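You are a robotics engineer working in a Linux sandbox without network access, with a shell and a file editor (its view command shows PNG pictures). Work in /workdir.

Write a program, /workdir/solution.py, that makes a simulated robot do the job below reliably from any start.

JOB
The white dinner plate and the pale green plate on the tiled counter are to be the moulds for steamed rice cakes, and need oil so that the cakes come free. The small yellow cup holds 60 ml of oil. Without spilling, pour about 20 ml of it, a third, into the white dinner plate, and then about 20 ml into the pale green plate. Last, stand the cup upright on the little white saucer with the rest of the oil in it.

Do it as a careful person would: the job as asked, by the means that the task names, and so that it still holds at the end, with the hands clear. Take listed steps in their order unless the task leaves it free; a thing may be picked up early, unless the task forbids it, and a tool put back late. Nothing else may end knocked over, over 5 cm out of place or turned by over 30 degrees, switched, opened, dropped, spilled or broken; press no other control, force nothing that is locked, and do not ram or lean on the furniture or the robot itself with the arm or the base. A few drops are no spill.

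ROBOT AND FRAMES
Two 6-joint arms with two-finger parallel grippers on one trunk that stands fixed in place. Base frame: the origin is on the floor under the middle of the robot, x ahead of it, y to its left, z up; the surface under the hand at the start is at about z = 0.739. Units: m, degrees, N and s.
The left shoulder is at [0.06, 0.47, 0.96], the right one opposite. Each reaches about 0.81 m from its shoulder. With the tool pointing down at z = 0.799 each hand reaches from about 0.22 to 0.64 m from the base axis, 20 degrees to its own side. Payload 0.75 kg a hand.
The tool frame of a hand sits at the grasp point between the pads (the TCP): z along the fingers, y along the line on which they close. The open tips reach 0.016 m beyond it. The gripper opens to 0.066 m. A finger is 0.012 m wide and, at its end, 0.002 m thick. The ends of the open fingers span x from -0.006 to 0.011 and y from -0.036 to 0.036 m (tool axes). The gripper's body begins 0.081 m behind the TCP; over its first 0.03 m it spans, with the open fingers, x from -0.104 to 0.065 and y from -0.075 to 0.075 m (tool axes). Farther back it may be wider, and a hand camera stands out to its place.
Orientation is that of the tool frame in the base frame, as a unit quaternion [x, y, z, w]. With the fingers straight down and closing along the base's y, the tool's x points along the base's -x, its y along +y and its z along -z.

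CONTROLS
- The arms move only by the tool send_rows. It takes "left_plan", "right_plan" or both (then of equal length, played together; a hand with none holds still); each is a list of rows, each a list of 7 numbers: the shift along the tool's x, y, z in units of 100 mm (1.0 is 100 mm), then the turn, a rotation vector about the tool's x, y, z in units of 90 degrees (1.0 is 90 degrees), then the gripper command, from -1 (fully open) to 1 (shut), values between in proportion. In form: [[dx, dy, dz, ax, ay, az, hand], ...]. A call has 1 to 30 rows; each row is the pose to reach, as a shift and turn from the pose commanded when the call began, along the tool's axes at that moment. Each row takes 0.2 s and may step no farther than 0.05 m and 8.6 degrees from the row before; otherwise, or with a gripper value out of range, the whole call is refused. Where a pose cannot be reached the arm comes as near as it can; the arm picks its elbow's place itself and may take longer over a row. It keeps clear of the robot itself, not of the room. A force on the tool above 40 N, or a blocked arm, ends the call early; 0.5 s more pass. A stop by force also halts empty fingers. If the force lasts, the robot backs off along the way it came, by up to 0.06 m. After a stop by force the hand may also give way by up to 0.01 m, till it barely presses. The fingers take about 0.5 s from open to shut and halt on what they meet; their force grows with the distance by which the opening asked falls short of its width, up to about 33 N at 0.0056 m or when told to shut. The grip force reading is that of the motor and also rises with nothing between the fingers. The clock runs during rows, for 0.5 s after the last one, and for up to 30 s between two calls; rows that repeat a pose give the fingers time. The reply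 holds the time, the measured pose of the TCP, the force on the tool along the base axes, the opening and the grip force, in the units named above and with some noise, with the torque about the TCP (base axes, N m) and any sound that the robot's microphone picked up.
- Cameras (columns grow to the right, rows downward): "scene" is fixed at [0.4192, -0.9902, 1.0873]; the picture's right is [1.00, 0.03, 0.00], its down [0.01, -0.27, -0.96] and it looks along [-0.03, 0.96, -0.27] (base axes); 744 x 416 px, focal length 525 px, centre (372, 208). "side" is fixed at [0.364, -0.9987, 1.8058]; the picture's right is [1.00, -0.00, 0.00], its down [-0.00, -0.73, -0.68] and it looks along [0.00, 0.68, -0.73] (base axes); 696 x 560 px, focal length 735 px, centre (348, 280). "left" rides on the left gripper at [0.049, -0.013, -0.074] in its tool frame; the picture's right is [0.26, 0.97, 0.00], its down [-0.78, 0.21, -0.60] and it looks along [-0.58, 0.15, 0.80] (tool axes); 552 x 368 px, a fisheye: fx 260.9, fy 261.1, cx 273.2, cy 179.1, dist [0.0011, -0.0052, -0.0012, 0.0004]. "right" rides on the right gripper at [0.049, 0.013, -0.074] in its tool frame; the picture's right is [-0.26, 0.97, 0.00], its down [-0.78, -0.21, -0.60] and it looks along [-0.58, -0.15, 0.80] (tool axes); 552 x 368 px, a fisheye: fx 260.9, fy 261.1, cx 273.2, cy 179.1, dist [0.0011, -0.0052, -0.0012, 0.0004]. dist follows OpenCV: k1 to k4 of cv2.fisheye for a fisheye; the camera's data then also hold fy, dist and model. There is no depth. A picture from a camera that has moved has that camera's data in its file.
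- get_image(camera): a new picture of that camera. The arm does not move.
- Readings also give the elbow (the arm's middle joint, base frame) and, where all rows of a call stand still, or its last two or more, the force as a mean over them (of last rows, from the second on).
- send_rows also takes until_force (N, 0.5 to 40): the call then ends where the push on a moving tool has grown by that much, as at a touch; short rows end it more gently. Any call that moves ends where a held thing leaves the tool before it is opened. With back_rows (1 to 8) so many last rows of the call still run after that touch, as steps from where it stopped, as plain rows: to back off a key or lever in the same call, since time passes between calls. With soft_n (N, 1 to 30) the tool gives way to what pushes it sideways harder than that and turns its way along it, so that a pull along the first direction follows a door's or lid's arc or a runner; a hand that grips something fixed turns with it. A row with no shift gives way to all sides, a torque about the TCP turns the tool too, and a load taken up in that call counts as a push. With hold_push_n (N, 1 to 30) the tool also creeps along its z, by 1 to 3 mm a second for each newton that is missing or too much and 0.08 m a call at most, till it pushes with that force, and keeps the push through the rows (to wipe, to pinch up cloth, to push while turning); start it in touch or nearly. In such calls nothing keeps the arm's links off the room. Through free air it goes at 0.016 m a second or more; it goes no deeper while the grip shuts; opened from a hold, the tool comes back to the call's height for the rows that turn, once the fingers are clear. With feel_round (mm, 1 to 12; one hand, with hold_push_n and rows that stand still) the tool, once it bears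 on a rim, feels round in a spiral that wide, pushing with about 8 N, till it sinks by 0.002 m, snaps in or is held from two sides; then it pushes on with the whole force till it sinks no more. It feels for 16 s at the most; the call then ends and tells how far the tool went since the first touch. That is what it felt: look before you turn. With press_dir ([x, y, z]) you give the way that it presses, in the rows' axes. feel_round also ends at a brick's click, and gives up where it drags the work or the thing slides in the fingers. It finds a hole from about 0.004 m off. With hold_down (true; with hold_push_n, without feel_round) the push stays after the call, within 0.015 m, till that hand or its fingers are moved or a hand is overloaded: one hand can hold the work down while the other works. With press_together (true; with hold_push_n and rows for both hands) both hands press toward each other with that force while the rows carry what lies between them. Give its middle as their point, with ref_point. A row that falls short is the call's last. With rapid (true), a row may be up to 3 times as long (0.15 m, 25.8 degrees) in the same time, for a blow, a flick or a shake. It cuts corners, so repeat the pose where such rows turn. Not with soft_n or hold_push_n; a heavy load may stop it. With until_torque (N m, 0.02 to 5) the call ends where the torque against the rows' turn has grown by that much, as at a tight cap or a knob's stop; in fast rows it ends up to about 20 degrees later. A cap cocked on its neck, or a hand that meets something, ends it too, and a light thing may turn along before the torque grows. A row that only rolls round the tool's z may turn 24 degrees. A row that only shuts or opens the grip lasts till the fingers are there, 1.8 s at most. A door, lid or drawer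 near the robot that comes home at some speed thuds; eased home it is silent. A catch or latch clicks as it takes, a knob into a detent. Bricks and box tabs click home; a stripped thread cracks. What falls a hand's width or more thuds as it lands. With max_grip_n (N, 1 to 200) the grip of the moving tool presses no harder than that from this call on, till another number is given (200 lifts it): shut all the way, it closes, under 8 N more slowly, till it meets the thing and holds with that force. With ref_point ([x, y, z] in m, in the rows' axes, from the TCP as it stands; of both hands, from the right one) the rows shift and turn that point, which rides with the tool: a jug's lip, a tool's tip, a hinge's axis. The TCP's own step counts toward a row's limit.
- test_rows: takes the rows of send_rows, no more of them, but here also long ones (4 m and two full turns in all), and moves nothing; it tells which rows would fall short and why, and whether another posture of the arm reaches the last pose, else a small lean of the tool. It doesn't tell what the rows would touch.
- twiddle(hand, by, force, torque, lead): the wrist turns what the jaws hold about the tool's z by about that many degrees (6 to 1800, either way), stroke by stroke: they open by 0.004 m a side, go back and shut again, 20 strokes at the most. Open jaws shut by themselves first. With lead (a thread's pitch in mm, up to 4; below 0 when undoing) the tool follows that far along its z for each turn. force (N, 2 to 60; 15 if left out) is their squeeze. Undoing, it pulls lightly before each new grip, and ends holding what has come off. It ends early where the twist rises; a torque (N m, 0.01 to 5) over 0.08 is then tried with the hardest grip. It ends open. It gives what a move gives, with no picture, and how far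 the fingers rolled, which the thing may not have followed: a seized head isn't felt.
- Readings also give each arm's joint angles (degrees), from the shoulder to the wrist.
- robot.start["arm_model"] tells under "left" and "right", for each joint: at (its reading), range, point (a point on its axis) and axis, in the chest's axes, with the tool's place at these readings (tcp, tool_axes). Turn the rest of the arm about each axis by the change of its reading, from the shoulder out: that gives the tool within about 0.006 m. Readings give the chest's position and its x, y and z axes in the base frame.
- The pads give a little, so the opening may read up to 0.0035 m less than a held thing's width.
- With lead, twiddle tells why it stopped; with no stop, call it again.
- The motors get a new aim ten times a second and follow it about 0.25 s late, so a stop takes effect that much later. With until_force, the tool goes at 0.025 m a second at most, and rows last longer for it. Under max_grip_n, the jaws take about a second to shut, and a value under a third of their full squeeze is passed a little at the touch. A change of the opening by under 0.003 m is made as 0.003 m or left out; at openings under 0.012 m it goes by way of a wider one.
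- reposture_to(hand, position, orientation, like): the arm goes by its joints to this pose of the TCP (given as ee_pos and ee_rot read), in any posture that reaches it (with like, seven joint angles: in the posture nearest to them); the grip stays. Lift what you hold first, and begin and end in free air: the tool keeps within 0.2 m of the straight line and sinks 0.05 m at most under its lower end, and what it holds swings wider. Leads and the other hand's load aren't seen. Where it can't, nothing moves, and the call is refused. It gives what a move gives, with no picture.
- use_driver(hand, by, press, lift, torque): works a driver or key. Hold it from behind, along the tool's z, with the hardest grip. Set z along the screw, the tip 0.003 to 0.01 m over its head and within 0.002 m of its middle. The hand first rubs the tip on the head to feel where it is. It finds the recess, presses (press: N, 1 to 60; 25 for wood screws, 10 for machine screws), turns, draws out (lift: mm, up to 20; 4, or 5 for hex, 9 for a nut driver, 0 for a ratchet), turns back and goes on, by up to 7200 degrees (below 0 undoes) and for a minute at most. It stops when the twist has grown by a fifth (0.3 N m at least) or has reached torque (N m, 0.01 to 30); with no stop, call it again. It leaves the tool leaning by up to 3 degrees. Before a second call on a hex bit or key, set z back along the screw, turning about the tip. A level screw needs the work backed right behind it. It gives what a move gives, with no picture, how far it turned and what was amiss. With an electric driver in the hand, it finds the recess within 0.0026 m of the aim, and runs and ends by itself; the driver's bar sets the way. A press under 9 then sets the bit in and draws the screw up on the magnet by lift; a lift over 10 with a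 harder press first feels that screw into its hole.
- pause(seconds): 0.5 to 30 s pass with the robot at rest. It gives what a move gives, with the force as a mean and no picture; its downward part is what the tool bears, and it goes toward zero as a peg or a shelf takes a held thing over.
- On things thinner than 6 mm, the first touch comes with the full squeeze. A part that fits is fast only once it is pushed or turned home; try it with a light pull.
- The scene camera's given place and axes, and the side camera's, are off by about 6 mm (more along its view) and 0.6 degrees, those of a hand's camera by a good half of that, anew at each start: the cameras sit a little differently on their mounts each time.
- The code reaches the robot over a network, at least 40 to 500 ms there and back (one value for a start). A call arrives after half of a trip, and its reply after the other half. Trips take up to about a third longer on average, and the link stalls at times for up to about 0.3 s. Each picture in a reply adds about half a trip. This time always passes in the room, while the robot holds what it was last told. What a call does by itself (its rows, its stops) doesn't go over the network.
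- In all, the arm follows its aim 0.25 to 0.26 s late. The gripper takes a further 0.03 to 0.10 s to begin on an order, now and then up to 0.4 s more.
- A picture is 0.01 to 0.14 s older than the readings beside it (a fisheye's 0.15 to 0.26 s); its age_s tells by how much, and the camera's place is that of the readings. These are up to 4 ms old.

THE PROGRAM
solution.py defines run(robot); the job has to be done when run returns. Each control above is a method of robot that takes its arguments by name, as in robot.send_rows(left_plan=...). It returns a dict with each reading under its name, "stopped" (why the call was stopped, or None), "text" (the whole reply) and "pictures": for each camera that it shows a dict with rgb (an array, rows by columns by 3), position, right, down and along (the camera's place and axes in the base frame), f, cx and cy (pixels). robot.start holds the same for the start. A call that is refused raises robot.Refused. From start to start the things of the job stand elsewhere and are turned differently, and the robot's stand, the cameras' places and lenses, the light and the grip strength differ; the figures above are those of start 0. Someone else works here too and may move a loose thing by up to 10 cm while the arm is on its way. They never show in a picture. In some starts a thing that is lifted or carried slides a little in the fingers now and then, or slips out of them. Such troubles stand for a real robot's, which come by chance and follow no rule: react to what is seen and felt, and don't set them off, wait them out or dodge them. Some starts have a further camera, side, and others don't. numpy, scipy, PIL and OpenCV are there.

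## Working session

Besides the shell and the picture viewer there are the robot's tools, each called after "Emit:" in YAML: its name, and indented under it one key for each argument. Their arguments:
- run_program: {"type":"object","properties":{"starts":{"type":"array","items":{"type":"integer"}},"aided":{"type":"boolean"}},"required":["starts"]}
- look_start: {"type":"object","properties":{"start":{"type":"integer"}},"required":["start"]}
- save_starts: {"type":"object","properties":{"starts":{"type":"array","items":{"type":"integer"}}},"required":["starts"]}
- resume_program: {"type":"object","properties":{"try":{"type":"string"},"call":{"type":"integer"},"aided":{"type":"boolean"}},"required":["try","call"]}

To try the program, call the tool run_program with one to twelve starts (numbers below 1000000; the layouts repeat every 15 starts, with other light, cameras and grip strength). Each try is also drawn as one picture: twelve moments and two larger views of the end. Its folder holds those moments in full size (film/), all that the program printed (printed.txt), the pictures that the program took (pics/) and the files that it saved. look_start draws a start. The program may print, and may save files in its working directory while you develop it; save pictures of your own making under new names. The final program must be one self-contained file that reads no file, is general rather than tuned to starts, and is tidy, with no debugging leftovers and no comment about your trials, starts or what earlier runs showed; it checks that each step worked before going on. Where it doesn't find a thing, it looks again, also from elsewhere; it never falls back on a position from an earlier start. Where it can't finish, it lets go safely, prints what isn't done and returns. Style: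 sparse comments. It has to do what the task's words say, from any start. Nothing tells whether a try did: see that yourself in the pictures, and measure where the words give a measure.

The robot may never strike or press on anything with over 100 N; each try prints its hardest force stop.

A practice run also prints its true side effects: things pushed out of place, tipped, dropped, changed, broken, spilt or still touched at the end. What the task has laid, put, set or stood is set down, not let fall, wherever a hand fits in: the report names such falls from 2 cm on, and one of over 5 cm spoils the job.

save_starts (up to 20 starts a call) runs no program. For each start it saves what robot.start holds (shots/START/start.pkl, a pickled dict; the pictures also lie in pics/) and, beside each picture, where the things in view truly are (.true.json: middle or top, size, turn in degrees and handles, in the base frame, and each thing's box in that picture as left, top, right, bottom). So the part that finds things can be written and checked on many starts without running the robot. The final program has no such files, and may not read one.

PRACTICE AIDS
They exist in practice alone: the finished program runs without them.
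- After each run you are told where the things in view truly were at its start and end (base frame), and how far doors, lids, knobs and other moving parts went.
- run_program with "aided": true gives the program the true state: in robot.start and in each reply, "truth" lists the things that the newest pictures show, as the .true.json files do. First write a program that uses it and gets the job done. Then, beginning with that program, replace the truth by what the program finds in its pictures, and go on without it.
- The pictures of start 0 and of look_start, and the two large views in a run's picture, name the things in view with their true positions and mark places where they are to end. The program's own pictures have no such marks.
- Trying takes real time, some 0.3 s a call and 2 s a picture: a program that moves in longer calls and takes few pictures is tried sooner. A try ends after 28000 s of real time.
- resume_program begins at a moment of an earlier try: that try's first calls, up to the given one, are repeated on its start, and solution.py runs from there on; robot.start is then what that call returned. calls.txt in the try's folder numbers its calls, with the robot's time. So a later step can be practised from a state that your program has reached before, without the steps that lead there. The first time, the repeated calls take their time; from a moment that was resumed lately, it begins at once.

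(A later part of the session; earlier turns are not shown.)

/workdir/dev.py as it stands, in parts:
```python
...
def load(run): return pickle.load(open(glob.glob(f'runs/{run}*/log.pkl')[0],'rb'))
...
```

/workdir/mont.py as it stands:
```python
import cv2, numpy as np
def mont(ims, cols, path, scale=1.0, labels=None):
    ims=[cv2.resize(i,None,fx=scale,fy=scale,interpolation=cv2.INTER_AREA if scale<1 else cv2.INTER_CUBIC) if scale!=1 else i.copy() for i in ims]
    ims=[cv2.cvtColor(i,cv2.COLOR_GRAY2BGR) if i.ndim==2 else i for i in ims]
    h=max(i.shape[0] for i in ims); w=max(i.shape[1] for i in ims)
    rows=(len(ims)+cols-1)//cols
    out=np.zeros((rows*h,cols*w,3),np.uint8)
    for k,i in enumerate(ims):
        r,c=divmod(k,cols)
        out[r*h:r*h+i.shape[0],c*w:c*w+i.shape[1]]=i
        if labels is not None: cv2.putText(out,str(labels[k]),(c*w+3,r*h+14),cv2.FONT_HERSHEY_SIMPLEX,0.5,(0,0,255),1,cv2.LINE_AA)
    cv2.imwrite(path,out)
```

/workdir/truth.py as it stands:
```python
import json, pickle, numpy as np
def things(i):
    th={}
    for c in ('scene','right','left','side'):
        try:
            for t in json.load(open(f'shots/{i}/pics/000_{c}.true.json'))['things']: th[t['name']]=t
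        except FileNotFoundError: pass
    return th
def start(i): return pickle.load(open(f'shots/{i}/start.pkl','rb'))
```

```bash
cd /workdir && cat src/d_cup.py src/g_chart.py src/h_oil.py devlog.py
```

```text
def yellow_places(view):
    """Rough places of the cup's rim, from the yellow patches over the counter that are about its size."""
    labels = ndimage.label(cv2.morphologyEx(np.uint8(view.yellow > 0.6), cv2.MORPH_CLOSE, np.ones((3, 3))))[0]
    points, uv = view.plan((0.5, 0.0), (0.26, 0.55), 0.003, COUNTER + 0.6 * CUP_HEIGHT)
    shown = view.sample(np.float32(labels), np.round(uv)) * view.inside(uv)
    found = []
    for label in np.unique(shown)[1:]:
        place = points[shown == label].mean(0)
        size = np.sum(labels == label) * (np.linalg.norm(place - view.position) / view.focal[0] / 0.055) ** 2
        if 0.2 < size < 2.5:
            found.append((size, place + 0.4 * CUP_HEIGHT * UP))
    return [place for _, place in sorted(found, key=lambda item: -item[0])]


def cup_layers(view):
    """Brightness and yellowness, both free of the exposure."""
    return view.logs @ np.float32([[1 / 3, 1 / 3, 1 / 3], [0.75, 0.75, -1.5]]).T


def cup_outline(view, pose):
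    """Points on the rim's outer and inner edge, the foot and the two sides, and their outward directions."""
    middle, axis = pose
    eye = np.cross(np.cross(axis, view.position - middle), axis)
    share = min(RIM[0, 0] / np.linalg.norm(eye), 1)
    sides = np.repeat(share * unit(eye) + np.outer((1, -1), np.cross(axis, unit(eye))) * np.sqrt(1 - share ** 2), 12, 0)
    depths = np.tile(np.linspace(0.003, 0.046, 12), 2)[:, None]
    parts = [silhouette(view, pose, RIM, 60, 1), silhouette(view, pose, RIM, 60, -1),
             silhouette(view, (middle - CUP_HEIGHT * axis, axis), FOOT, 60),
             (middle - depths * axis + (RIM[0, 0] - TAPER * (depths + RIM[0, 1])) * sides, sides)]
    return tuple(map(np.concatenate, zip(*parts)))


def edge_kinds(view, pose):
    """What each point of the outline is: the rim against the room, the body, the near lip, or a faint edge."""
    nearness = ring(pose, 60) @ (view.position - pose[0])
    near = nearness > RIM[0, 0]
    return np.concatenate([np.where(near, "faint", "rim"), np.where(nearness > 0.1 * nearness.max(), "lip", "faint"),
                           np.where(near, "body", "hidden"), np.full(24, "body" if near.any() else "hidden")])


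def fit_cup(view, pose):
    """Fit the cup's outline from a near guess; gives its middle, its axis and how well they fit."""
    kinds, layers = edge_kinds(view, pose), cup_layers(view)
    rim, lip, body = ((kinds == kind)[:, None] for kind in ("rim", "lip", "body"))
    inner = (np.arange(len(kinds)) // 60 == 1)[:, None]
    pixels = 0.001 * view.focal[0] / np.linalg.norm(pose[0] - view.position)
    spread = np.array([0.01, 0.01, 0.01, 3 * DEG, 3 * DEG])

    def fit(change, used, windows):
        def edge_strength(uv, along):
            profile = sum(view.sample(layers, uv + along[:, None] * s) for s in (-1, 0, 1)) / 3
            light, yellow = np.moveaxis(-ndimage.gaussian_filter1d(profile, 2, 1, order=1, mode="nearest") * 4, -1, 0)
            strength = np.hypot(np.where(inner, np.maximum(light, 0), light),
                                np.maximum(yellow, 0) * np.where(rim | lip | body, 1, 0.3)) ** 0.7
            within, beyond = (ndimage.shift(profile[..., 1], (0, by), order=0, mode="nearest") for by in (7, -9))
            strength *= np.where(rim | body, np.clip((0.95 - beyond) / 0.35, 0, 1), 1)
            strength *= np.where(rim, np.clip((within - beyond) / 0.3, 0, 1), 1)
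            return strength, np.all(view.inside(uv), 1) & used

        return fit_outline(view, pose, lambda p: cup_outline(view, p), edge_strength, windows, spread, 0.06, change)

    clear = (rim | lip | body)[:, 0]
    rough = fit(np.zeros(5), clear, (2 + 2 * pixels, 2 + pixels, 2 + 0.5 * pixels, 2))[0]
    change, cover, seen, error, height = fit(rough, kinds != "hidden", (2, 1.5, 1.25))
    middle, axis = posed(pose, change)
    good = error < 0.6 + 0.15 * pixels
    return {"middle": middle, "axis": axis, "cover": cover, "seen": np.mean(seen[clear]),
            "fits": np.sum(good & clear) / max(np.sum(seen & clear), 1),
            "score": np.sum(np.sqrt(height) * np.exp(-(error / (0.5 + 0.1 * pixels)) ** 2))}


def is_cup(cup):
    return cup is not None and cup["seen"] > 0.6 and cup["fits"] > 0.5


def track_cup(view, poses, reach):
    """Find the cup within reach of one of these poses."""
    distance = np.linalg.norm(poses[0][0] - view.position)
    step = max(reach / 8, 0.0012)
    blur = max(0.55 * step * view.focal[0] / distance, 1.0)
    light, yellow = np.moveaxis(cup_layers(view), -1, 0)
    layers = cv2.GaussianBlur(np.dstack([np.clip(yellow, 0, 1), 0.5 * yellow + light]), (0, 0), blur)
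    span = np.arange(-reach, reach + 1e-6, step)
    shifts = np.stack(np.meshgrid(span[::2], span, span, indexing="ij"), -1)
    shifts = shifts[..., ::-1] @ swing(UP, unit(poses[0][0] - view.position)).T
    guesses = []
    for pose in poses:
        kinds = edge_kinds(view, pose)
        used = np.flatnonzero(np.isin(kinds, ("rim", "lip", "body")))[::2]
        points, outward = (part[used] for part in cup_outline(view, pose))
        moved, gap = points + shifts.reshape(-1, 1, 3), outward * blur * distance / view.focal[0]
        inner, outer = view.project(moved - gap), view.project(moved + gap)
        fall = np.tanh((view.sample(layers, inner) - view.sample(layers, outer)) / 0.4)
        score = np.sum(np.where(kinds[used] == "lip", fall[..., 1], fall[..., 0]) * view.inside(outer), 1)
        score = score.reshape(shifts.shape[:3])
        guesses += [(score[spot], (pose[0] + shifts[spot], pose[1])) for spot in peaks(score, 3, 3)]
    found = [fit_cup(view, pose) for _, pose in sorted(guesses, key=lambda guess: -guess[0])[:3]]
    return max(found, key=lambda cup: cup["score"], default=None)


def oil_depth(view, pose):
    """Fit a nearly level plane to the oil's edge on the far wall; gives its depth under the rim, or None."""
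    middle, axis = pose
    far = unit(np.cross(np.cross(axis, middle - view.position), axis))
    side = np.cross(axis, far)
    angles = np.arange(-100, 100.1, 2) * DEG
    outward = np.cos(angles)[:, None] * far + np.sin(angles)[:, None] * side
    step = 0.0002
    depths = np.arange(0.0015, 0.047, step)
    wall = middle + outward[:, None] * (RIM[2, 0] - TAPER * depths[:, None]) - depths[:, None] * axis
    ray = view.position - wall
    passing = wall + ray * ((depths - 0.0008) / (ray @ axis))[..., None] - middle
    visible = np.linalg.norm(np.cross(passing, axis), axis=-1) < RIM[2, 0] - np.minimum(0.001, 0.1 * depths)
    visible &= -np.sum(unit(ray) * outward[:, None], -1) > 0.2
    # The oil's edge is less yellow and less red than the wall, also where a film of oil clings to it.
    layers = view.sample(view.logs @ np.float32([[0.45, 0.45, -0.9], [2.5, -1.0, 0.0]]).T, view.project(wall))
    fall = -ndimage.gaussian_filter(layers, (1, 2.5, 0), (0, 1, 0), mode="nearest")
    fall = np.linalg.norm(np.maximum(fall, 0), axis=-1)
    fall = np.sqrt(np.clip(fall / 0.04, 0, 1.5)) * visible * (fall == ndimage.maximum_filter1d(fall, 7, 1))
    yellow = layers[..., 0] / max(np.percentile(layers[:, 4, 0], 75), 0.1)
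    above = np.mean(np.cumsum(yellow, 1), 0) / np.arange(1, len(depths) + 1)
    below = ndimage.shift(yellow, (0, -6), order=0, mode="nearest")
    fall *= np.clip(5 * above - 2, 0, 1) * np.clip(4 - 5 * below, 0, 1)

    basis = np.column_stack([np.ones_like(angles), np.cos(angles), np.sin(angles)])
    level = np.array([0.0, far[2], side[2]]) * RIM[2, 0]
    slants = level[1:] + np.stack(np.meshgrid(*[np.arange(-0.003, 0.0031, 0.0004)] * 2), -1).reshape(-1, 2)
    rows = np.arange(len(depths))[:, None, None] + np.int32(np.round(slants @ basis[:, 1:].T / step))
    ridges = np.pad(ndimage.gaussian_filter1d(fall, 1.5, 1), ((0, 0), (1, 1)))
    votes = ridges[np.arange(len(angles)), np.clip(rows + 1, 0, len(depths) + 1)].sum(-1)
    row, slant = np.unravel_index(votes.argmax(), votes.shape)
    plane = np.array([depths[row], *slants[slant]])
    prior = np.diag([0.0, 20.0, 3.0])
    for window in (0.0006, 0.0005, 0.0004):
        near = fall * np.exp(-0.5 * ((depths - (basis @ plane)[:, None]) / window) ** 2)
        weight, edge = np.minimum(near.max(1), 1) ** 2, depths[near.argmax(1)]
        if weight.sum() < 15:
            return None
        plane = np.linalg.solve(basis.T @ (basis * weight[:, None]) + prior, basis.T @ (weight * edge) + prior @ level)
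    return plane[0]


def handle_votes(view, cup):
    """For each 3 degrees of bearing, how well a handle on that side agrees with the picture."""
    pose = cup["middle"], cup["axis"]
    outward = ring(pose, 120)
    free = (1 - cup_mask(view, pose)) * ((view.grey > 0.3 * view.white) | (view.yellow > 0.3))
    uv = view.project(pose[0] + outward[:, None] * HANDLE[:, :1] + HANDLE[:, 1:] * pose[1])
    votes = np.sum((view.sample(view.yellow, uv) - 0.4) * view.sample(free, uv) * view.inside(uv), 1)
    return ndimage.gaussian_filter1d(votes, 1.5, mode="wrap"), outward



ARM_SPREAD = np.array([1.2 * DEG, 1.2 * DEG, 1.5 * DEG, 2.5 * DEG, 2.5 * DEG, 2.5 * DEG, 0.0025, 0.002, 0.003,
                       0.35 * DEG, 0.35 * DEG, 0.35 * DEG])
ARM_DRIFT = np.array([0.05, 0.08, 0.08, 0.15, 0.15, 0.15, 0, 0, 0, 0, 0, 0]) * DEG
THINGS = [*DISHES, "cup"]


class Chart:
    """A Kalman filter over the errors of both arms and the places of the things."""

    def __init__(self):
        self.state = np.zeros(24 + 2 * len(THINGS))
        self.cover = np.diag(np.concatenate([ARM_SPREAD, ARM_SPREAD, np.ones(2 * len(THINGS))]) ** 2)
        self.slots = {"left": np.arange(12), "right": np.arange(12, 24)}
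        self.slots.update({name: 24 + 2 * number + np.arange(2) for number, name in enumerate(THINGS)})
        self.heights = {name: COUNTER + height for name, (_, height) in DISHES.items()}
        self.heights["cup"] = COUNTER + CUP_HEIGHT
        self.known = set()

    def errors(self, side):
        return self.state[self.slots[side][0]:][:12]

    def place(self, name):
        return np.append(self.state[self.slots[name]], self.heights[name])

    def put(self, name, place):
        slot = self.slots[name]
        self.state[slot] = place[:2]
        self.cover[slot] = self.cover[:, slot] = 0
        self.cover[slot, slot] = 0.1 ** 2
        self.known.add(name)

    def drift(self, side):
        self.cover[self.slots[side], self.slots[side]] += ARM_DRIFT ** 2

    def slope(self, view, point):
        """How a point seen in this view moves with the state."""
        _, axes, places, hinges = view.arm.linkage.chain(view.q + view.arm.errors[:6])
        slope = np.zeros((3, len(self.state)))
        slope[:, self.slots[view.arm.side]] = np.vstack(
            [np.cross(hinges, point - places), axes.T, np.cross(axes.T, point - view.position)]).T
        return slope

    def update(self, view, slope, error, noise, gate=3.5):
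        spread = np.linalg.inv(slope @ self.cover @ slope.T + noise)
        if error @ spread @ error > gate ** 2:
            return False
        gain = self.cover @ slope.T @ spread
        self.state -= gain @ error
        self.cover -= gain @ slope @ self.cover
        view.arm.aim(view)
        return True

    def enter_point(self, view, name, point, cover):
        """Take in a thing seen at point, with that covariance. Gives the point as then corrected."""
        ray = point - view.position
        local = ray @ view.axes
        noise = cover + np.eye(3) * (0.002 ** 2 + 0.006 ** 2 * (ray @ ray)) + 0.01 ** 2 * np.outer(ray, ray)
        slope = self.slope(view, point)
        slope[[0, 1], self.slots[name]] = -1
        if abs(point[2] - self.heights[name]) > 0.005 + 3 * np.sqrt((slope @ self.cover @ slope.T + noise)[2, 2]):
            return None
        if name not in self.known or not self.update(view, slope, point - self.place(name), noise):
            self.put(name, point)
            self.update(view, slope, point - self.place(name), noise)
        return view.position + view.axes @ local

    def enter_up(self, view, up, doubt):
        slope = self.slope(view, view.position + up) - self.slope(view, view.position)
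        return self.update(view, slope[:2], up[:2], np.eye(2) * doubt ** 2)

    def enter_fingertips(self, view):
        """Correct the camera's mount by the open fingertips; tells whether both were seen."""
        tips = [view.tool[0] + view.tool[1] @ (FINGERTIP * (1, sign, 1)) for sign in (-1, 1)]
        seen = [find_fingertip(view, tip, view.tool[1] @ (1, -sign, 1)) for tip, sign in zip(tips, (-1, 1))]
        if any(point is None for point in seen):
            return False
        across = [swing(UP, unit(tip - view.position)).T[:2] for tip in tips]
        slope = np.vstack([rows @ self.slope(view, tip) for rows, tip in zip(across, tips)])
        slope[:, self.slots[view.arm.side][:6]] = 0
        error = np.concatenate([rows @ (point - tip) for rows, point, tip in zip(across, seen, tips)])
        return self.update(view, slope, error, np.eye(4) * 0.0005 ** 2)


def find_fingertip(view, tip, way):
    """The dark corner near tip that points that way."""
    ray = unit(tip - view.position)
    way = unit(way - (way @ ray) * ray)
    span = np.arange(-0.009, 0.009, 0.0002)
    points = tip + span[:, None, None] * way + span[None, :, None] * np.cross(ray, way)
    labels = ndimage.label(view.sample(view.grey, view.project(points)) < 0.42 * view.white)[0]
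    rows, columns = np.nonzero(labels == np.argmax(np.bincount(labels[0], minlength=2)[1:]) + 1)
    if len(rows) < 100 or rows.max() > len(span) - 6:
        return None
    end, wedge = rows >= rows.max() - 2, rows == rows.max() - 8
    if np.ptp(columns[end]) > 11 or not 10 < wedge.sum() < 26:
        return None
    return points[rows[end], columns[end]].mean(0)


def counter_front(views):
    """The x at which the bare counter most often ends toward the robot."""
    votes = np.linspace(0, 1, 43)
    for view in views:
        points, uv = view.plan((0.34, 0), (0.12, 0.25), 0.004, COUNTER)
        red, green, blue = np.moveaxis(view.sample(view.logs, uv), -1, 0)
        bare = (view.sample(view.grey, uv) > 0.5 * view.white) & (np.hypot(green - red, green - blue) < 0.07)
        inland = ndimage.minimum_filter1d(bare, 9, 0, origin=-4)
        ends = inland & (np.cumsum(inland, 0) == 1) & np.roll(view.inside(uv), 2, 0)
        votes = votes + ends[2:45].sum(1)
    return points[2 + ndimage.gaussian_filter1d(np.float32(votes), 2.5).argmax(), 0, 0]


def oil_under(depth, tilt=0.0):
    """Millilitres in the cup under a surface that crosses its axis this far below the rim."""
    depths = (np.arange(200) + 0.5) * INNER_DEPTH / 200
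    radii = RIM[2, 0] - TAPER * depths
    cut = np.clip((depth - depths) / max(np.tan(tilt), 0.02) / radii, -1, 1)
    return 1e6 * INNER_DEPTH * np.mean(radii ** 2 * (np.arccos(cut) - cut * np.sqrt(1 - cut ** 2)))


def tilt_leaving(millilitres):
    """The tilt at which the cup keeps so much."""
    tilts = np.arange(5, 80) * DEG
    kept = np.array([oil_under(RIM[1, 0] * np.tan(tilt) - LIP_BEAD / np.cos(tilt), tilt) for tilt in tilts])
    return np.interp(-millilitres, -kept, tilts)


def pouring(hold, plate, facing, tilt):
    """Tool poses with the cup's lip and foot over the plate's middle, as low as the cup and the hand allow."""
    height = CUP_HEIGHT * np.cos(tilt) + np.interp(tilt, (0, 30 * DEG), (0.014, 0.008))
    lip = plate - 0.012 * heading(facing) + height * UP
    position, axes = stance(hold, lip + RIM[0, 0] * (heading(facing) * np.cos(tilt) + UP * np.sin(tilt)), facing, tilt)
    lowest = (position + axes @ HOUSING)[..., 2:]
    return position + np.maximum(plate[2] + 0.012 - lowest, 0) * UP, axes


# ---- development logging ----
import pickle, time as _time, traceback as _tb, sys as _sys
_LOG, _OUT, _S = [], [], {"truth": {}, "n": 0, "calls": 0, "t": 0, "pic": {}}
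_TN = {'dinner plate': 'dinner plate', 'green plate': 'cake plate', 'saucer': 'dipping saucer', 'cup': 'small cup'}
def _r(a, k=1000, d=1): return str(np.round(np.asarray(a, float) * k, d).tolist()).replace(',', '')
def _say(*a): _OUT.append(f"{_S['calls']:3d} {_S['t']:6.1f} " + ' '.join(str(x) for x in a))
def _true(name):
    t = _S["truth"].get(_TN[name])
    if t is None: return None
    return np.array(t['centre']) + .0275 * UP - .019 * heading(t['yaw'] * DEG) if name == 'cup' else np.array([*t['centre'][:2], COUNTER + DISHES[name][1]])
class _Robot:
    def __init__(s, r):
        s.r = r; s.start = r.start; s.Refused = r.Refused; s.note(r.start)
    def note(s, r):
        for t in r.get('truth', []): _S["truth"][t['name']] = t
        _S['t'] = r.get('t', _S['t'])
    def __getattr__(s, name):
        def call(**kw):
            t = _time.time(); r = getattr(s.r, name)(**kw); _S['calls'] += 1; s.note(r)
            if name == 'get_image': _S['n'] += 1
            _LOG.append(dict(kind='call', name=name, call=_S['calls'], kw=kw, real=_time.time() - t,
                             reply={k: v for k, v in r.items() if k not in ('pictures', 'text')}))
            odd = {k: v for k, v in r.items() if v is not None and not k.startswith(('left_', 'right_', 'chest', 'truth', 'text', 'pictures', 'taken', 'left joints', 'right joints')) and k != 't'}
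            if odd: _say('!!', name, str(odd)[:400])
            return r
        return call
def _wrap(cls, name, after=None, before=None):
    f = getattr(cls, name) if cls else globals()[name]
    def g(*a, **k):
        if before: before(*a, **k)
        try: r = f(*a, **k)
        except (Upset, Unfinished) as e:
            if not getattr(e, 'told', 0): e.told = 1; _say('EXC', name, repr(e))
            raise
        if after: after(r, *a, **k)
        return r
    setattr(cls, name, g) if cls else globals().__setitem__(name, g)
def _follow(r, arm, poses, learn=True):
    p, R = arm.pose(); g = arm.within_reach(*poses[-1])
    _say(f'  move {arm.side} n={len(poses)} to', _r(g[0], d=0), 'err', _r(p - g[0]), _r(rotvec_of(R @ g[1].T), 1 / DEG), 'q', _r(arm.q, 1 / DEG, 0), 'lead', _r(arm.command - arm.q, 1 / DEG), 'w', arm.width)
    _LOG.append(dict(kind='move', call=_S['calls'], side=arm.side, path=np.array([arm.joints(*arm.within_reach(*x)) for x in poses]), q=arm.q.copy(), command=arm.command.copy(), loaded=arm.hold is not None, learn=learn))
_wrap(Arm, 'follow', _follow)
def _look(view, arm, picture=None):
    view.n = 0 if picture else _S['n']
    t = _S['truth'].get('small cup')
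    _say(f'pic {view.n} {arm.side}', _sys._getframe(3).f_code.co_name, t and (t['centre'], t['yaw'], t.get('tilt')))
    _LOG.append(dict(kind='look', n=view.n, call=_S['calls'], side=arm.side, q=view.q, errors=arm.errors.copy(), mount=arm.mount, gain=arm.gain, hold=arm.hold, truth=dict(_S['truth']),
                     places={n: _S['job'].chart.place(n) for n in _S['job'].chart.known} if 'job' in _S else {}))
_wrap(Arm, 'look', _look)
def _point(r, chart, view, name, point, doubt):
    doubt = np.sqrt(np.trace(doubt)) * 1e3
    t = _true(name)
    _say(f'    {name} seen', _r(point, d=0), 'REJECTED' if r is None else _r(r, d=0), '' if t is None else f'raw err {_r(point - t, d=0)} err {_r((point if r is None else r) - t, d=0)} map {_r((chart.place(name) - t)[:2], d=0)}', f'sd {doubt:.1f}', 'dq', _r(view.arm.errors[:6], 1 / DEG))
def _before_point(chart, view, name, point, doubt):
    _LOG.append(dict(kind='point', n=view.n, side=view.arm.side, q=view.q, name=name, local=(point - view.position) @ view.axes, doubt=doubt, true=_true(name), loaded=view.arm.hold is not None))
_wrap(Chart, 'enter_point', _point, _before_point)
_wrap(Chart, 'enter_up', lambda r, chart, view, up, doubt: _say('    up', _r(up[:2], 1 / DEG), r, 'dq', _r(view.arm.errors[:6], 1 / DEG)),
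      lambda chart, view, up, doubt: _LOG.append(dict(kind='up', n=view.n, side=view.arm.side, q=view.q, local=up @ view.axes, loaded=view.arm.hold is not None)))
_wrap(Chart, 'enter_fingertips', lambda r, chart, view: _say('    tips', r, _r(view.arm.errors[6:9])))
_wrap(Chart, 'put', lambda r, chart, name, place: _say('    put', name, _r(place, d=0)))
_wrap(Job, 'cup_in_hand', lambda r, job, view, hold: _say('    in hand', r and (_r(r[0]), _r(r[1][:2], 1 / DEG)), 'guess', _r(hold[0]), _r(hold[1][:2], 1 / DEG)))
_wrap(None, 'oil_depth', lambda r, view, cup: _say('    level', r and f"{oil_under(r):.1f}"))
_wrap(Job, 'sight_cup', lambda r, job, view: _say('    cup', r is not None, 'handle', job.handle is not None and round(wrap(job.handle) / DEG)))
_wrap(Job, 'plan_grasp', lambda r, job, goal: _say('PLAN grasp', goal, r[0].side, 'lean', round(lean_of(r[1]) / DEG), 'facing', round(wrap(r[2]) / DEG), 'handle', job.handle is not None and round(wrap(job.handle) / DEG)))
_wrap(Job, 'plan_spot', lambda r, job, arm, goal: _say('PLAN spot', goal, _r(r[0], d=0), round(r[1] / DEG), 'front', _r(counter_front(job.overviews[:6]), d=0)))
_wrap(Job, 'tip', None, lambda job, arm, plate, facing, tilt: _say('TIP', arm.side, f'facing {facing / DEG:.0f} tilt {tilt / DEG:.1f} oil {job.oil:.1f} err {job.tilt_error[arm] / DEG:.1f}'))
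_wrap(Job, 'pour', lambda r, job, plate: _say('POURED', job.poured, job.oil))
_wrap(Job, 'take_stock', lambda r, job, arm: _say('STOCK', f'oil {job.oil:.1f}', {k: round(float(v), 1) for k, v in job.poured.items()}))
_wrap(Job, 'search', None, lambda job, names: _say('SEARCH', names))
_wrap(Job, 'set_down', None, lambda job, arm, place, facing: _say('SET DOWN', _r(place, d=0)))
_wrap(Job, 'rest', None, lambda job, arm: _say('REST'))
_wrap(Job, 'close_on', None, lambda job, arm, hold, place, facing: _say('CLOSE ON', _r(place, d=0)))
_wrap(Job, 'come_over'); _wrap(Job, 'persist'); _wrap(Job, 'take')
_wrap(Job, '__init__', lambda r, job, robot: _S.__setitem__('job', job))
_run = run
def run(robot):
    t = _time.time()
    try: _run(_Robot(robot))
    except Exception: _say(_tb.format_exc()); print(_tb.format_exc()[-600:])
    finally:
        _say('END', f'real {_time.time() - t:.0f}')
        job = _S['job']
        print('poured', {k: round(float(v), 1) for k, v in job.poured.items()}, 'left', job.oil and round(float(job.oil), 1), f"t {_S['t']} real {_time.time() - t:.0f}", [l[11:90] for l in _OUT if 'EXC' in l or 'SEARCH' in l or '!!' in l][:5])
        open('trace.txt', 'w').write('\n'.join(_OUT) + '\n'); pickle.dump(_LOG, open('log.pkl', 'wb'))
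```

```bash
cd /workdir && cat exp_harm2.py fake.py t70.py t71.py t72.py t73.py gauge_run.py; ls runs
```

```text
# ---- experiment: how much oil does a slip cost ----
def run(robot):
    tally, S = [], dict(n=0, oil=None)
    def true(): t = _S['truth']['small cup']; return t['centre'][2], t.get('tilt'), t['yaw']
    class Done(Exception): pass
    class T(Job):
        def level(job, arm, place):
            out = []
            for _ in range(2):
                view = job.look(arm); position, axes = view.tool
                seen = job.cup_in_hand(view, ((place - position) @ axes, UP @ axes))
                d = seen and oil_depth(view, (position + axes @ seen[0], axes @ seen[1]))
                if d: out.append(oil_under(d))
            return np.mean(out) if out else np.nan
        def close_on(job, arm, hold, place, facing):
            fresh = True
            while True:
                for tolerance in (0.003, 0.004, 0.006):
                    arm.settle(stance(hold, place, facing), 0.0025, 0.06)
                    if not fresh and S['n'] % 4: break
                    position, axes = arm.pose()
                    seen = job.cup_in_hand(job.look(arm), ((place - position) @ axes, UP @ axes))
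                    if seen is None: raise Upset('unseen')
                    place = position + axes @ seen[0]
                    if np.abs(seen[0] - hold[0]).max() < tolerance: break
                if fresh:
                    new = job.level(arm, place)
                    if S['oil'] is not None: tally[-1] += f" lost {S['oil'] - new:.1f}"
                    else: tally.append(f'oil {new:.1f}')
                    S['oil'] = new
                    if new < 56: raise Done
                if S['n'] >= 36: raise Done
                fresh = False; S['n'] += 1
                arm.set_grip(1, max_grip_n=3)
                arm.set_grip(1, max_grip_n=30)
                position, axes = arm.pose()
                arm.hold, arm.offset = ((place - position) @ axes * (1, 0, 1), UP @ axes), wrap(job.handle - facing)
                arm.snug_width = arm.width
                z0, c0, w0 = position[2], true()[0], arm.width
                tag = f"{S['n']} l{lean_of(hold) / DEG:.0f} o{arm.offset / DEG:.0f} d{(arm.hold[0] - PINCH) @ arm.hold[1] * 1e3:.0f}"
                try:
                    arm.settle(stance(arm.hold, place + CARRY * UP, facing), 0.007, 0.07)
                    slid = arm.pose()[0][2] - z0 - true()[0] + c0
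                    _say('CYCLE', tag, f'slid {slid * 1e3:.0f} w {w0} {arm.width}', true())
                    if slid < 0.005:
                        arm.move(stance(arm.hold, place + 0.005 * UP, facing), 0.05, learn=False)
                        arm.move(stance(arm.hold, place - 0.004 * UP, facing), 0.02, learn=False)
                except Upset as e:
                    tally.append(f'{tag} ' + ('OUT' if 'slipped' in str(e) else str(e)) + f' tilt {true()[1]}')
                    raise
                if slid >= 0.005:
                    tally.append(f'{tag} slid {slid * 1e3:.0f} tilt {true()[1]} dw {(arm.width - w0) * 1e3:.1f}')
                    job.watch(arm); job.set_down(arm, place, facing)
                    raise Upset('slid')
                arm.relax()
                arm.hold = None
                arm.set_grip(-1, max_grip_n=2)
    job = T(robot)
    job.survey()
    try:
        for attempt in range(14):
            try:
                if attempt: job.regain()
                job.pick_up("dinner plate")
            except Upset: pass
    except Done: pass
    except Unfinished as e: tally.append(str(e))
    print(S['n'], tally)
"""Kinematic dry run of the planner: perception replaced by the truth."""
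import sys,io,contextlib,os
from dev import *
import dev
G=vars(dev)
class Fake:
    class Refused(Exception): pass
    def __init__(s,i,jitter=None):
        s.start=start(i); th=things(i); s.t=0; s.rows=0; s.calls=0
        s.pos={n:np.array([*th[m]['centre'][:2],0.]) for n,m in {**TN,'cup':'small cup'}.items()}
        s.handle=th['small cup']['yaw']*DEG; s.front=0.35 if i==6 else 0.30
        s.pos['cup']-=.019*heading(s.handle)
        if jitter is not None: jitter(s)
        s.K={h:Linkage(s.start['arm_model'][h],np.array([0,0,.96])) for h in('left','right')}
        s.P={h:(np.array(s.start[h+'_ee_pos']),Rotation.from_quat(s.start[h+'_ee_rot']).as_matrix()) for h in s.K}
        s.w={h:.066 for h in s.K}; s.minbend=99; s.maxjump=0; s.viol=[]
    def reply(s):
        r={'stopped':None}
        for h,(p,R) in s.P.items():
            p=p.copy(); arm=[a for a in s.job.arms if a.side==h][0]
            if arm.hold is not None: p[2]+=max(0.794-(p+R@arm.hold[0])[2],0)
            r.update({h+'_ee_pos':p,h+'_ee_rot':Rotation.from_matrix(R).as_quat(),h+'_grip_width':s.w[h]})
        return r
    def pause(s,seconds): s.t+=seconds; return s.reply()
    def send_rows(s,**kw):
        s.calls+=1
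        for h in s.K:
            rows=kw.get(h+'_plan')
            if not rows: continue
            assert len(rows)<=30
            p0,R0=s.P[h]
            for r in rows:
                p,R=p0+R0@np.array(r[:3])/10,R0@turn(np.array(r[3:6])*np.pi/2)
                assert np.linalg.norm(p-s.P[h][0])<=.05 and np.linalg.norm(rotvec_of(R.T@s.P[h][1]))<=8.6*DEG
                q=s.K[h].joints(p,R)/DEG; s.minbend=min(s.minbend,q[4]); s.maxjump=max(s.maxjump,np.abs(q-s.K[h].joints(*s.P[h])/DEG).max())
                if q[1]<9 or q[2]<3 or q[2]>166 or abs(q[3])>174 or abs(q[5])>174 or q[4]>126: s.viol.append(np.round(q))
                s.P[h]=p,R; s.w[h]=.066 if r[6]<0 else .049
            s.t+=.5+.2*len(rows); s.rows+=len(rows)
        return s.reply()
def dry(i,jitter=None):
    R=Fake(i,jitter); out=[]
    class J(Job):
        def __init__(s,robot):
            super().__init__(robot); R.job=s; s.true_oil=60.
            G['LAG']*=0; Arm.lag=lambda s,q:np.zeros((2,6))
        def look(s,arm,picture=None):
            class V: pass
            v=V(); v.arm=arm; v.q=arm.q; arm.aim(v); return v
        def sight_dish(s,view,name): s.chart.put(name,R.pos[name]); return s.chart.place(name)
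        def sight_cup(s,view):
            if 'cup' not in s.chart.known: s.chart.put('cup',R.pos['cup']); s.handle=R.handle
            return s.chart.place('cup')
        def cup_in_hand(s,view,hold): return hold
        def gauge(s,arm): return s.true_oil
        def tip(s,arm,plate,facing,tilt):
            super().tip(arm,plate,facing,tilt); s.true_oil-=20; out.append(f'pour({arm.side[0]} f{facing/DEG:.0f} c{s.goal_costs(arm,arm.hold,PLATES[int(s.true_oil<30)]).min():.1f})')
        def close_on(s,arm,hold,place,facing):
            out.append(f'grasp({arm.side[0]} l{lean_of(hold)/DEG:.0f} o{wrap(s.handle-facing)/DEG:.0f} c{arm.effort(hold,place,facing):.1f})'); super().close_on(arm,hold,place,facing)
        def set_down(s,arm,place,facing):
            out.append(f'set({place[0]:.3f},{place[1]:.3f} c{arm.effort(arm.hold,place,facing):.1f})'); super().set_down(arm,place,facing)
    G['counter_front']=lambda v:R.front
    old=G['Job']; G['Job']=J; f=io.StringIO(); t=time.time()
    try:
        with contextlib.redirect_stdout(f): run(R)
    finally: G['Job']=old
    return R,f"{' '.join(out)} | rows {R.rows} calls {R.calls} bend {R.minbend:.0f} jump {R.maxjump:.0f} cpu {time.time()-t:.1f} {R.viol[:1] or ''} {f.getvalue().strip()}"
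if __name__=='__main__':
    for i in range(15): print(i,dry(i)[1])
import sys
from fake import *
from multiprocessing import Pool
old=Arm.move
def move(s,goal,*a,**k):
    old(s,goal,*a,**k)
    if s.hold is not None: s.robot.low.append((s.q[1]/DEG,s.q[2]/DEG,s.q[4]/DEG))
Arm.move=move
def one(a):
    i,seed=a; rng=np.random.default_rng(seed*100+i)
    def jit(s):
        s.low=[]
        if seed: s.handle=rng.uniform(-np.pi,np.pi)
    R,text=dry(i,jit); low=np.array(R.low)
    return i,seed,low.min(0).round(),text.count('grasp('),R.calls,text.split('cpu')[1][5:]
if __name__=='__main__':
    with Pool(6) as p: out=p.map(one,[(i,s) for s in range(4) for i in range(15)])
    print('lifts',np.mean([o[3] for o in out]),'calls',np.mean([o[4] for o in out]))
    for o in out:
        if o[2][0]<13 or o[2][1]<22 or o[2][2]<14 or o[5].strip(): print(o)
import pickle,sys,glob,re,ast,numpy as np
from scipy.spatial.transform import Rotation
rows=[]; OFF=int(sys.argv[1]=="021")
for d in sorted(glob.glob(f'runs/{sys.argv[1]}_*')):
    L=[x for x in pickle.load(open(d+'/log.pkl','rb')) if x['kind']=='call']
    tally=ast.literal_eval(open(d+'/printed.txt').readline().split(' ',1)[1])
    ev={int(re.match(r'\d+',t).group()):t for t in tally if re.match(r'\d+\w? ',t)}
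    def cup(x):
        t=[t for t in x['reply'].get('truth',[]) if t['name']=='small cup']
        if not t: return None
        t=t[0]; y=np.radians(t['yaw']); return np.array(t['centre'])-0.019*np.array([np.cos(y),np.sin(y),0]),t['yaw'],t.get('tilt')
    n=0
    for i,x in enumerate(L):
        if x['kw'].get('max_grip_n') in (3,3.0) :
            n+=1
            if n-OFF not in ev: continue
            side='right' if 'right_plan' in x['kw'] else 'left'
            j0=i+1 if L[i+1]['kw'].get('max_grip_n') else i
            r0=L[j0]['reply']; R=Rotation.from_quat(r0[side+'_ee_rot']).as_matrix(); c0=cup(L[j0])
            j=j0+1
            for k in range(j0+1,j0+5):
                if L[k]['reply'].get('stopped'): j=k; break
                if L[k]['name']!='send_rows' or 'max_grip_n' in L[k]['kw']: break
            r=L[j]['reply']; c=cup(L[j]); 
            if c is None or c0 is None: continue
            dx=(c[0]-c0[0])*1e3; hx=R[:,0].copy(); hx[2]=0; hx/=np.linalg.norm(hx); hy=R[:,1]
            hm=(np.array(r[side+'_ee_pos'])-r0[side+'_ee_pos'])*1e3
            m=re.search(r'lost (\S+)',ev[n-OFF])
            rows.append((float(m.group(1)) if m else 99,f"{d[9:]:8s} {ev[n-OFF]:52s} call+{j-j0} {str(r.get('stopped'))[11:16]:5s} hand x{hm@hx:3.0f} y{hm@hy:3.0f} z{hm[2]:3.0f} cup x{dx@hx:4.0f} y{dx@hy:4.0f} yaw{c[1]-c0[1]:4.0f} w {r[side+'_grip_width']} f {r[side+'_grasp_force']}"))
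for r in sorted(rows): print(r[1])
import pickle,sys,glob,numpy as np
from dev import *
rows=[]
for d in sorted(x for g in sys.argv[1:] for x in glob.glob(f'runs/{g}_*')):
    L=pickle.load(open(d+'/log.pkl','rb')); out=[]
    for x in L:
        if x['kind']=='look' and x['hold'] is not None and 'small cup' in x['truth']:
            i=int(d.split('start')[1])%15; K=Linkage(start(i)['arm_model'][x['side']],np.array([0,0,.96]))
            p,R=K.pose(x['q']+x['errors'][:6]); z=(p+R@x['hold'][0])[2]-COUNTER-CUP_HEIGHT
            t=x['truth']['small cup']; tz=t['centre'][2]-0.7665
            s=f"{z*1e3:.0f}/{tz*1e3:.0f}"
            if not out or out[-1]!=s: out.append(s); rows.append((z,tz))
    print(d[9:],' '.join(out))
r=np.array(rows)*1e3; e=r[:,1]-r[:,0]; e=e[np.abs(e)<12]; print(e.mean(),e.std(),np.percentile(e,[1,5,50,95,99]))
import sys,glob,re,numpy as np
D=[];Z=[]
for d in sorted(x for g in sys.argv[1:] for x in glob.glob(f'runs/{g}_*')):
    L=open(d+'/trace.txt').read().split('\n'); last=None; first=False; mv=None
    for l in L:
        if ' pic ' in l: mode=l.split()[5]
        if 'move' in l: mv=l
        if 'in hand' in l and 'None' not in l:
            a=[np.array(x.split(),float) for x in re.findall(r'\[([^\]]*)\]',l)]
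            dep=lambda m,ax:(m-[4,0,10])@np.array([*np.radians(ax),-np.sqrt(1-np.sum(np.radians(ax)**2))])
            if mode=='close_on': last=dep(a[0],a[1]); first=True
            elif mode=='watch' and first:
                first=False; D.append((last,dep(a[2],a[3]),dep(a[0],a[1]),float(re.findall(r'err \[([^\]]*)\]',mv)[0].split()[2])))
D=np.array(D); D=D[np.abs(D[:,2]-D[:,1])<5]
print(len(D),'seen before, after grip, after lift, lift err: mean',D.mean(0).round(1),'sd',D.std(0).round(1),'min',D.min(0).round(1),'max',D.max(0).round(1))
print('sink',(D[:,1]-D[:,0]).mean().round(1),(D[:,1]-D[:,0]).std().round(1), 'corr lift err', np.corrcoef(D[:,3],D[:,2])[0,1].round(2))
"""Re-gauge the oil from a try's saved hand pictures: python3 gauge_run.py 019"""
import sys, glob, json, os
from multiprocessing import Pool
from PIL import Image
exec("\n".join(open(f).read() for f in sorted(glob.glob('/workdir/src/*.py'))))
cv2.setNumThreads(1)
def pic(f):
    d = json.load(open(f[:-4] + '.json')); d['rgb'] = np.array(Image.open(f).convert('RGB')); return d
def one(d):
    gain = {s: View(pic(f'{d}/pics/000_{s}.png')).gain for s in ('left', 'right')}
    out = []
    for f in sorted(glob.glob(d + '/pics/*.png')):
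        n, side = os.path.basename(f)[:-4].split('_')
        if side not in gain or n == '000': continue
        v = View(pic(f), gain[side]); s = 1 if side == 'left' else -1
        if v.position[2] > .95: continue
        u, _, vt = np.linalg.svd(np.array([[.26 * s, .97, 0], [-.78, .21 * s, -.6], [-.58, .15 * s, .8]]).T)
        axes = v.axes @ (u @ vt).T; position = v.position - axes @ [.049, -.013 * s, -.074]
        lean = np.arctan2(-(UP @ axes)[0], -(UP @ axes)[2])
        if abs(lean) > 24 * DEG: continue
        h = hold_at(lean)
        cup = track_cup(v, [(position + axes @ m, axes @ a) for m, a in (slipped(h, k * DEG, 0) for k in (0, -5, 5))], .012)
        if not is_cup(cup): continue
        R = swing(cup['axis'], UP); v.axes = R @ v.axes; v.position = cup['middle'] + R @ (v.position - cup['middle'])
        depth = oil_depth(v, (cup['middle'], UP))
        out.append(f"{side[0]}{oil_under(depth):.0f}" if depth else '-')
    return d.split('_')[-1] + ' ' + ' '.join(out)
if __name__ == '__main__':
    with Pool(4) as p:
        for l in p.imap(one, sorted(glob.glob(f'/workdir/runs/{sys.argv[1]}_*'))): print(l)
002_start0
003_start0
004_start0
005_start1
005_start12
005_start8
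006_start2
007_start1
008_start1
008_start2
008_start6
008_start8
009_start6
010_start6
011_start6
012_start6
013_start15
013_start17
013_start18
013_start19
013_start20
013_start22
013_start23
013_start24
014_start15
014_start17
014_start18
014_start19
014_start22
014_start24
015_start15
015_start17
015_start18
015_start19
015_start22
015_start23
015_start25
015_start26
015_start6
016_start17
016_start22
017_start31
017_start36
017_start40
017_start41
017_start42
017_start43
017_start44
017_start47
017_start49
017_start53
018_start31
018_start36
018_start40
018_start41
018_start42
018_start43
018_start47
018_start49
019_start60
019_start61
019_start62
019_start63
019_start64
019_start65
019_start66
019_start67
019_start68
019_start69
019_start72
019_start74
020_start61
020_start62
020_start63
020_start67
021_start15
021_start18
021_start19
021_start23
021_start25
021_start26
021_start31
021_start44
021_start61
021_start62
021_start63
021_start67
022_start10
022_start12
022_start13
022_start15
022_start2
022_start3
022_start5
022_start6
022_start61
022_start67
022_start8
022_start9
023_start0
023_start1
023_start11
023_start12
023_start13
023_start14
023_start7
023_start8
024_start0
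024_start11
024_start12
024_start14
024_start7
024_start8
025_start75
025_start76
025_start77
025_start78
025_start79
025_start80
025_start81
025_start82
025_start83
025_start84
025_start85
025_start86
026_start15
026_start18
026_start23
026_start25
026_start26
026_start31
026_start62
026_start63
026_start67
026_start82
026_start83
026_start86
```

```bash
cd /workdir && cat > t74.py <<'E'
import pickle,sys,glob,numpy as np
for d in sorted(x for g in sys.argv[1:] for x in glob.glob(f'runs/{g}_*'))[:12]:
    L=[x for x in pickle.load(open(d+'/log.pkl','rb')) if x['kind']=='call']; n=0
    for i,x in enumerate(L):
        if x['kw'].get('max_grip_n')==3:
            side='right' if 'right_plan' in x['kw'] else 'left'
            z=lambda k:L[k]['reply'].get(side+'_ee_pos',[0,0,np.nan])[2]
            n+=1
            if n<3: print(d[9:],side[0],' '.join(f"{L[k]['name'][:4]}:{(z(k)-z(i+1))*1e3:.1f}@{L[k]['reply']['t']-L[i]['reply']['t']:.1f}" for k in range(i-4,i+2)))
E
python3 t74.py 025; cat dev.py | head -40
```

```text
import glob,pickle,json,time
for f in sorted(glob.glob('src/[a-z]_*.py')): exec(compile(open(f).read(),f,'exec'))
from truth import things,start
from mont import mont
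TN={'dinner plate':'dinner plate','green plate':'cake plate','saucer':'dipping saucer'}
def load(run): return pickle.load(open(glob.glob(f'runs/{run}*/log.pkl')[0],'rb'))
def bgr(v): return np.clip(v.rgb,0,255).astype(np.uint8)[:,:,::-1].copy()
def dots(im,uv,col,sc=1,off=(0,0)):
    for p in uv:
        p=(np.asarray(p)-off+0.5)*sc-0.5
        if np.all(np.abs(p)<5000): cv2.circle(im,(int(p[0]*16),int(p[1]*16)),10,col,-1,cv2.LINE_AA,4)
np.set_printoptions(precision=3,suppress=True,linewidth=170)Traceback (most recent call last):
  File "/workdir/t74.py", line 9, in <module>
    if n<3: print(d[9:],side[0],' '.join(f"{L[k]['name'][:4]}:{(z(k)-z(i+1))*1e3:.1f}@{L[k]['reply']['t']-L[i]['reply']['t']:.1f}" for k in range(i-4,i+2)))
                                ~~~~~~~~^^^^^^^^^^^^^^^^^^^^^^^^^^^^^^^^^^^^^^^^^^^^^^^^^^^^^^^^^^^^^^^^^^^^^^^^^^^^^^^^^^^^^^^^^^^^^^^^^^^^^^^^^^^^^^^^^^^
  File "/workdir/t74.py", line 9, in <genexpr>
    if n<3: print(d[9:],side[0],' '.join(f"{L[k]['name'][:4]}:{(z(k)-z(i+1))*1e3:.1f}@{L[k]['reply']['t']-L[i]['reply']['t']:.1f}" for k in range(i-4,i+2)))
                                                                                       ~~~~~~~~~~~~~^^^^^
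KeyError: 't'
```

```bash
cd /workdir && sed -i "s/@{L\[k\]\['reply'\]\['t'\]-L\[i\]\['reply'\]\['t'\]:.1f}//" t74.py && python3 t74.py 025; python3 t73.py 025
```

```text
start75 r send:54.5 get_:nan send:1.9 get_:nan send:0.1 send:0.0
start75 l get_:nan send:8.8 send:4.4 get_:nan send:-0.1 send:0.0
start76 r send:51.1 get_:nan send:2.6 get_:nan send:0.1 send:0.0
start76 l send:49.5 get_:nan send:4.0 get_:nan send:0.1 send:0.0
start77 l send:51.2 get_:nan send:1.3 get_:nan send:0.1 send:0.0
start77 r get_:nan send:5.2 send:0.6 get_:nan send:0.1 send:0.0
start78 r send:49.8 get_:nan send:1.0 get_:nan send:0.1 send:0.0
start78 l get_:nan send:2.9 send:1.7 get_:nan send:0.1 send:0.0
start79 l send:54.1 get_:nan send:2.4 get_:nan send:-0.1 send:0.0
start79 r send:56.7 get_:nan send:3.2 get_:nan send:0.0 send:0.0
start80 r send:51.3 get_:nan send:1.1 get_:nan send:0.1 send:0.0
start80 l send:55.2 get_:nan send:4.7 get_:nan send:0.0 send:0.0
start81 l send:49.1 get_:nan send:-0.1 get_:nan send:0.0 send:0.0
start81 r send:-5.7 send:-5.4 send:-1.9 get_:nan send:-0.9 send:0.0
start82 r send:53.8 get_:nan send:2.3 get_:nan send:0.1 send:0.0
start82 r send:50.0 get_:nan send:4.0 get_:nan send:0.0 send:0.0
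start83 r send:50.8 get_:nan send:1.1 get_:nan send:0.0 send:0.0
start83 r send:54.4 get_:nan send:3.6 get_:nan send:0.0 send:0.0
start84 r send:3.8 send:-7.0 send:-2.3 get_:nan send:-1.5 send:0.0
start84 r get_:nan send:6.0 send:0.6 get_:nan send:0.1 send:0.0
start85 r send:49.4 get_:nan send:0.2 get_:nan send:0.0 send:0.0
start85 l get_:nan send:1.9 send:-0.5 get_:nan send:-0.3 send:0.0
start86 r send:52.0 get_:nan send:3.3 get_:nan send:0.0 send:0.0
37 seen before, after grip, after lift, lift err: mean [30.3 31.4 31.7  0.9] sd [2.2 2.9 2.8 2.1] min [24.9 25.7 26.1 -3.8] max [34.7 36.6 37.1  5. ]
sink 1.2 1.9 corr lift err 0.16
```

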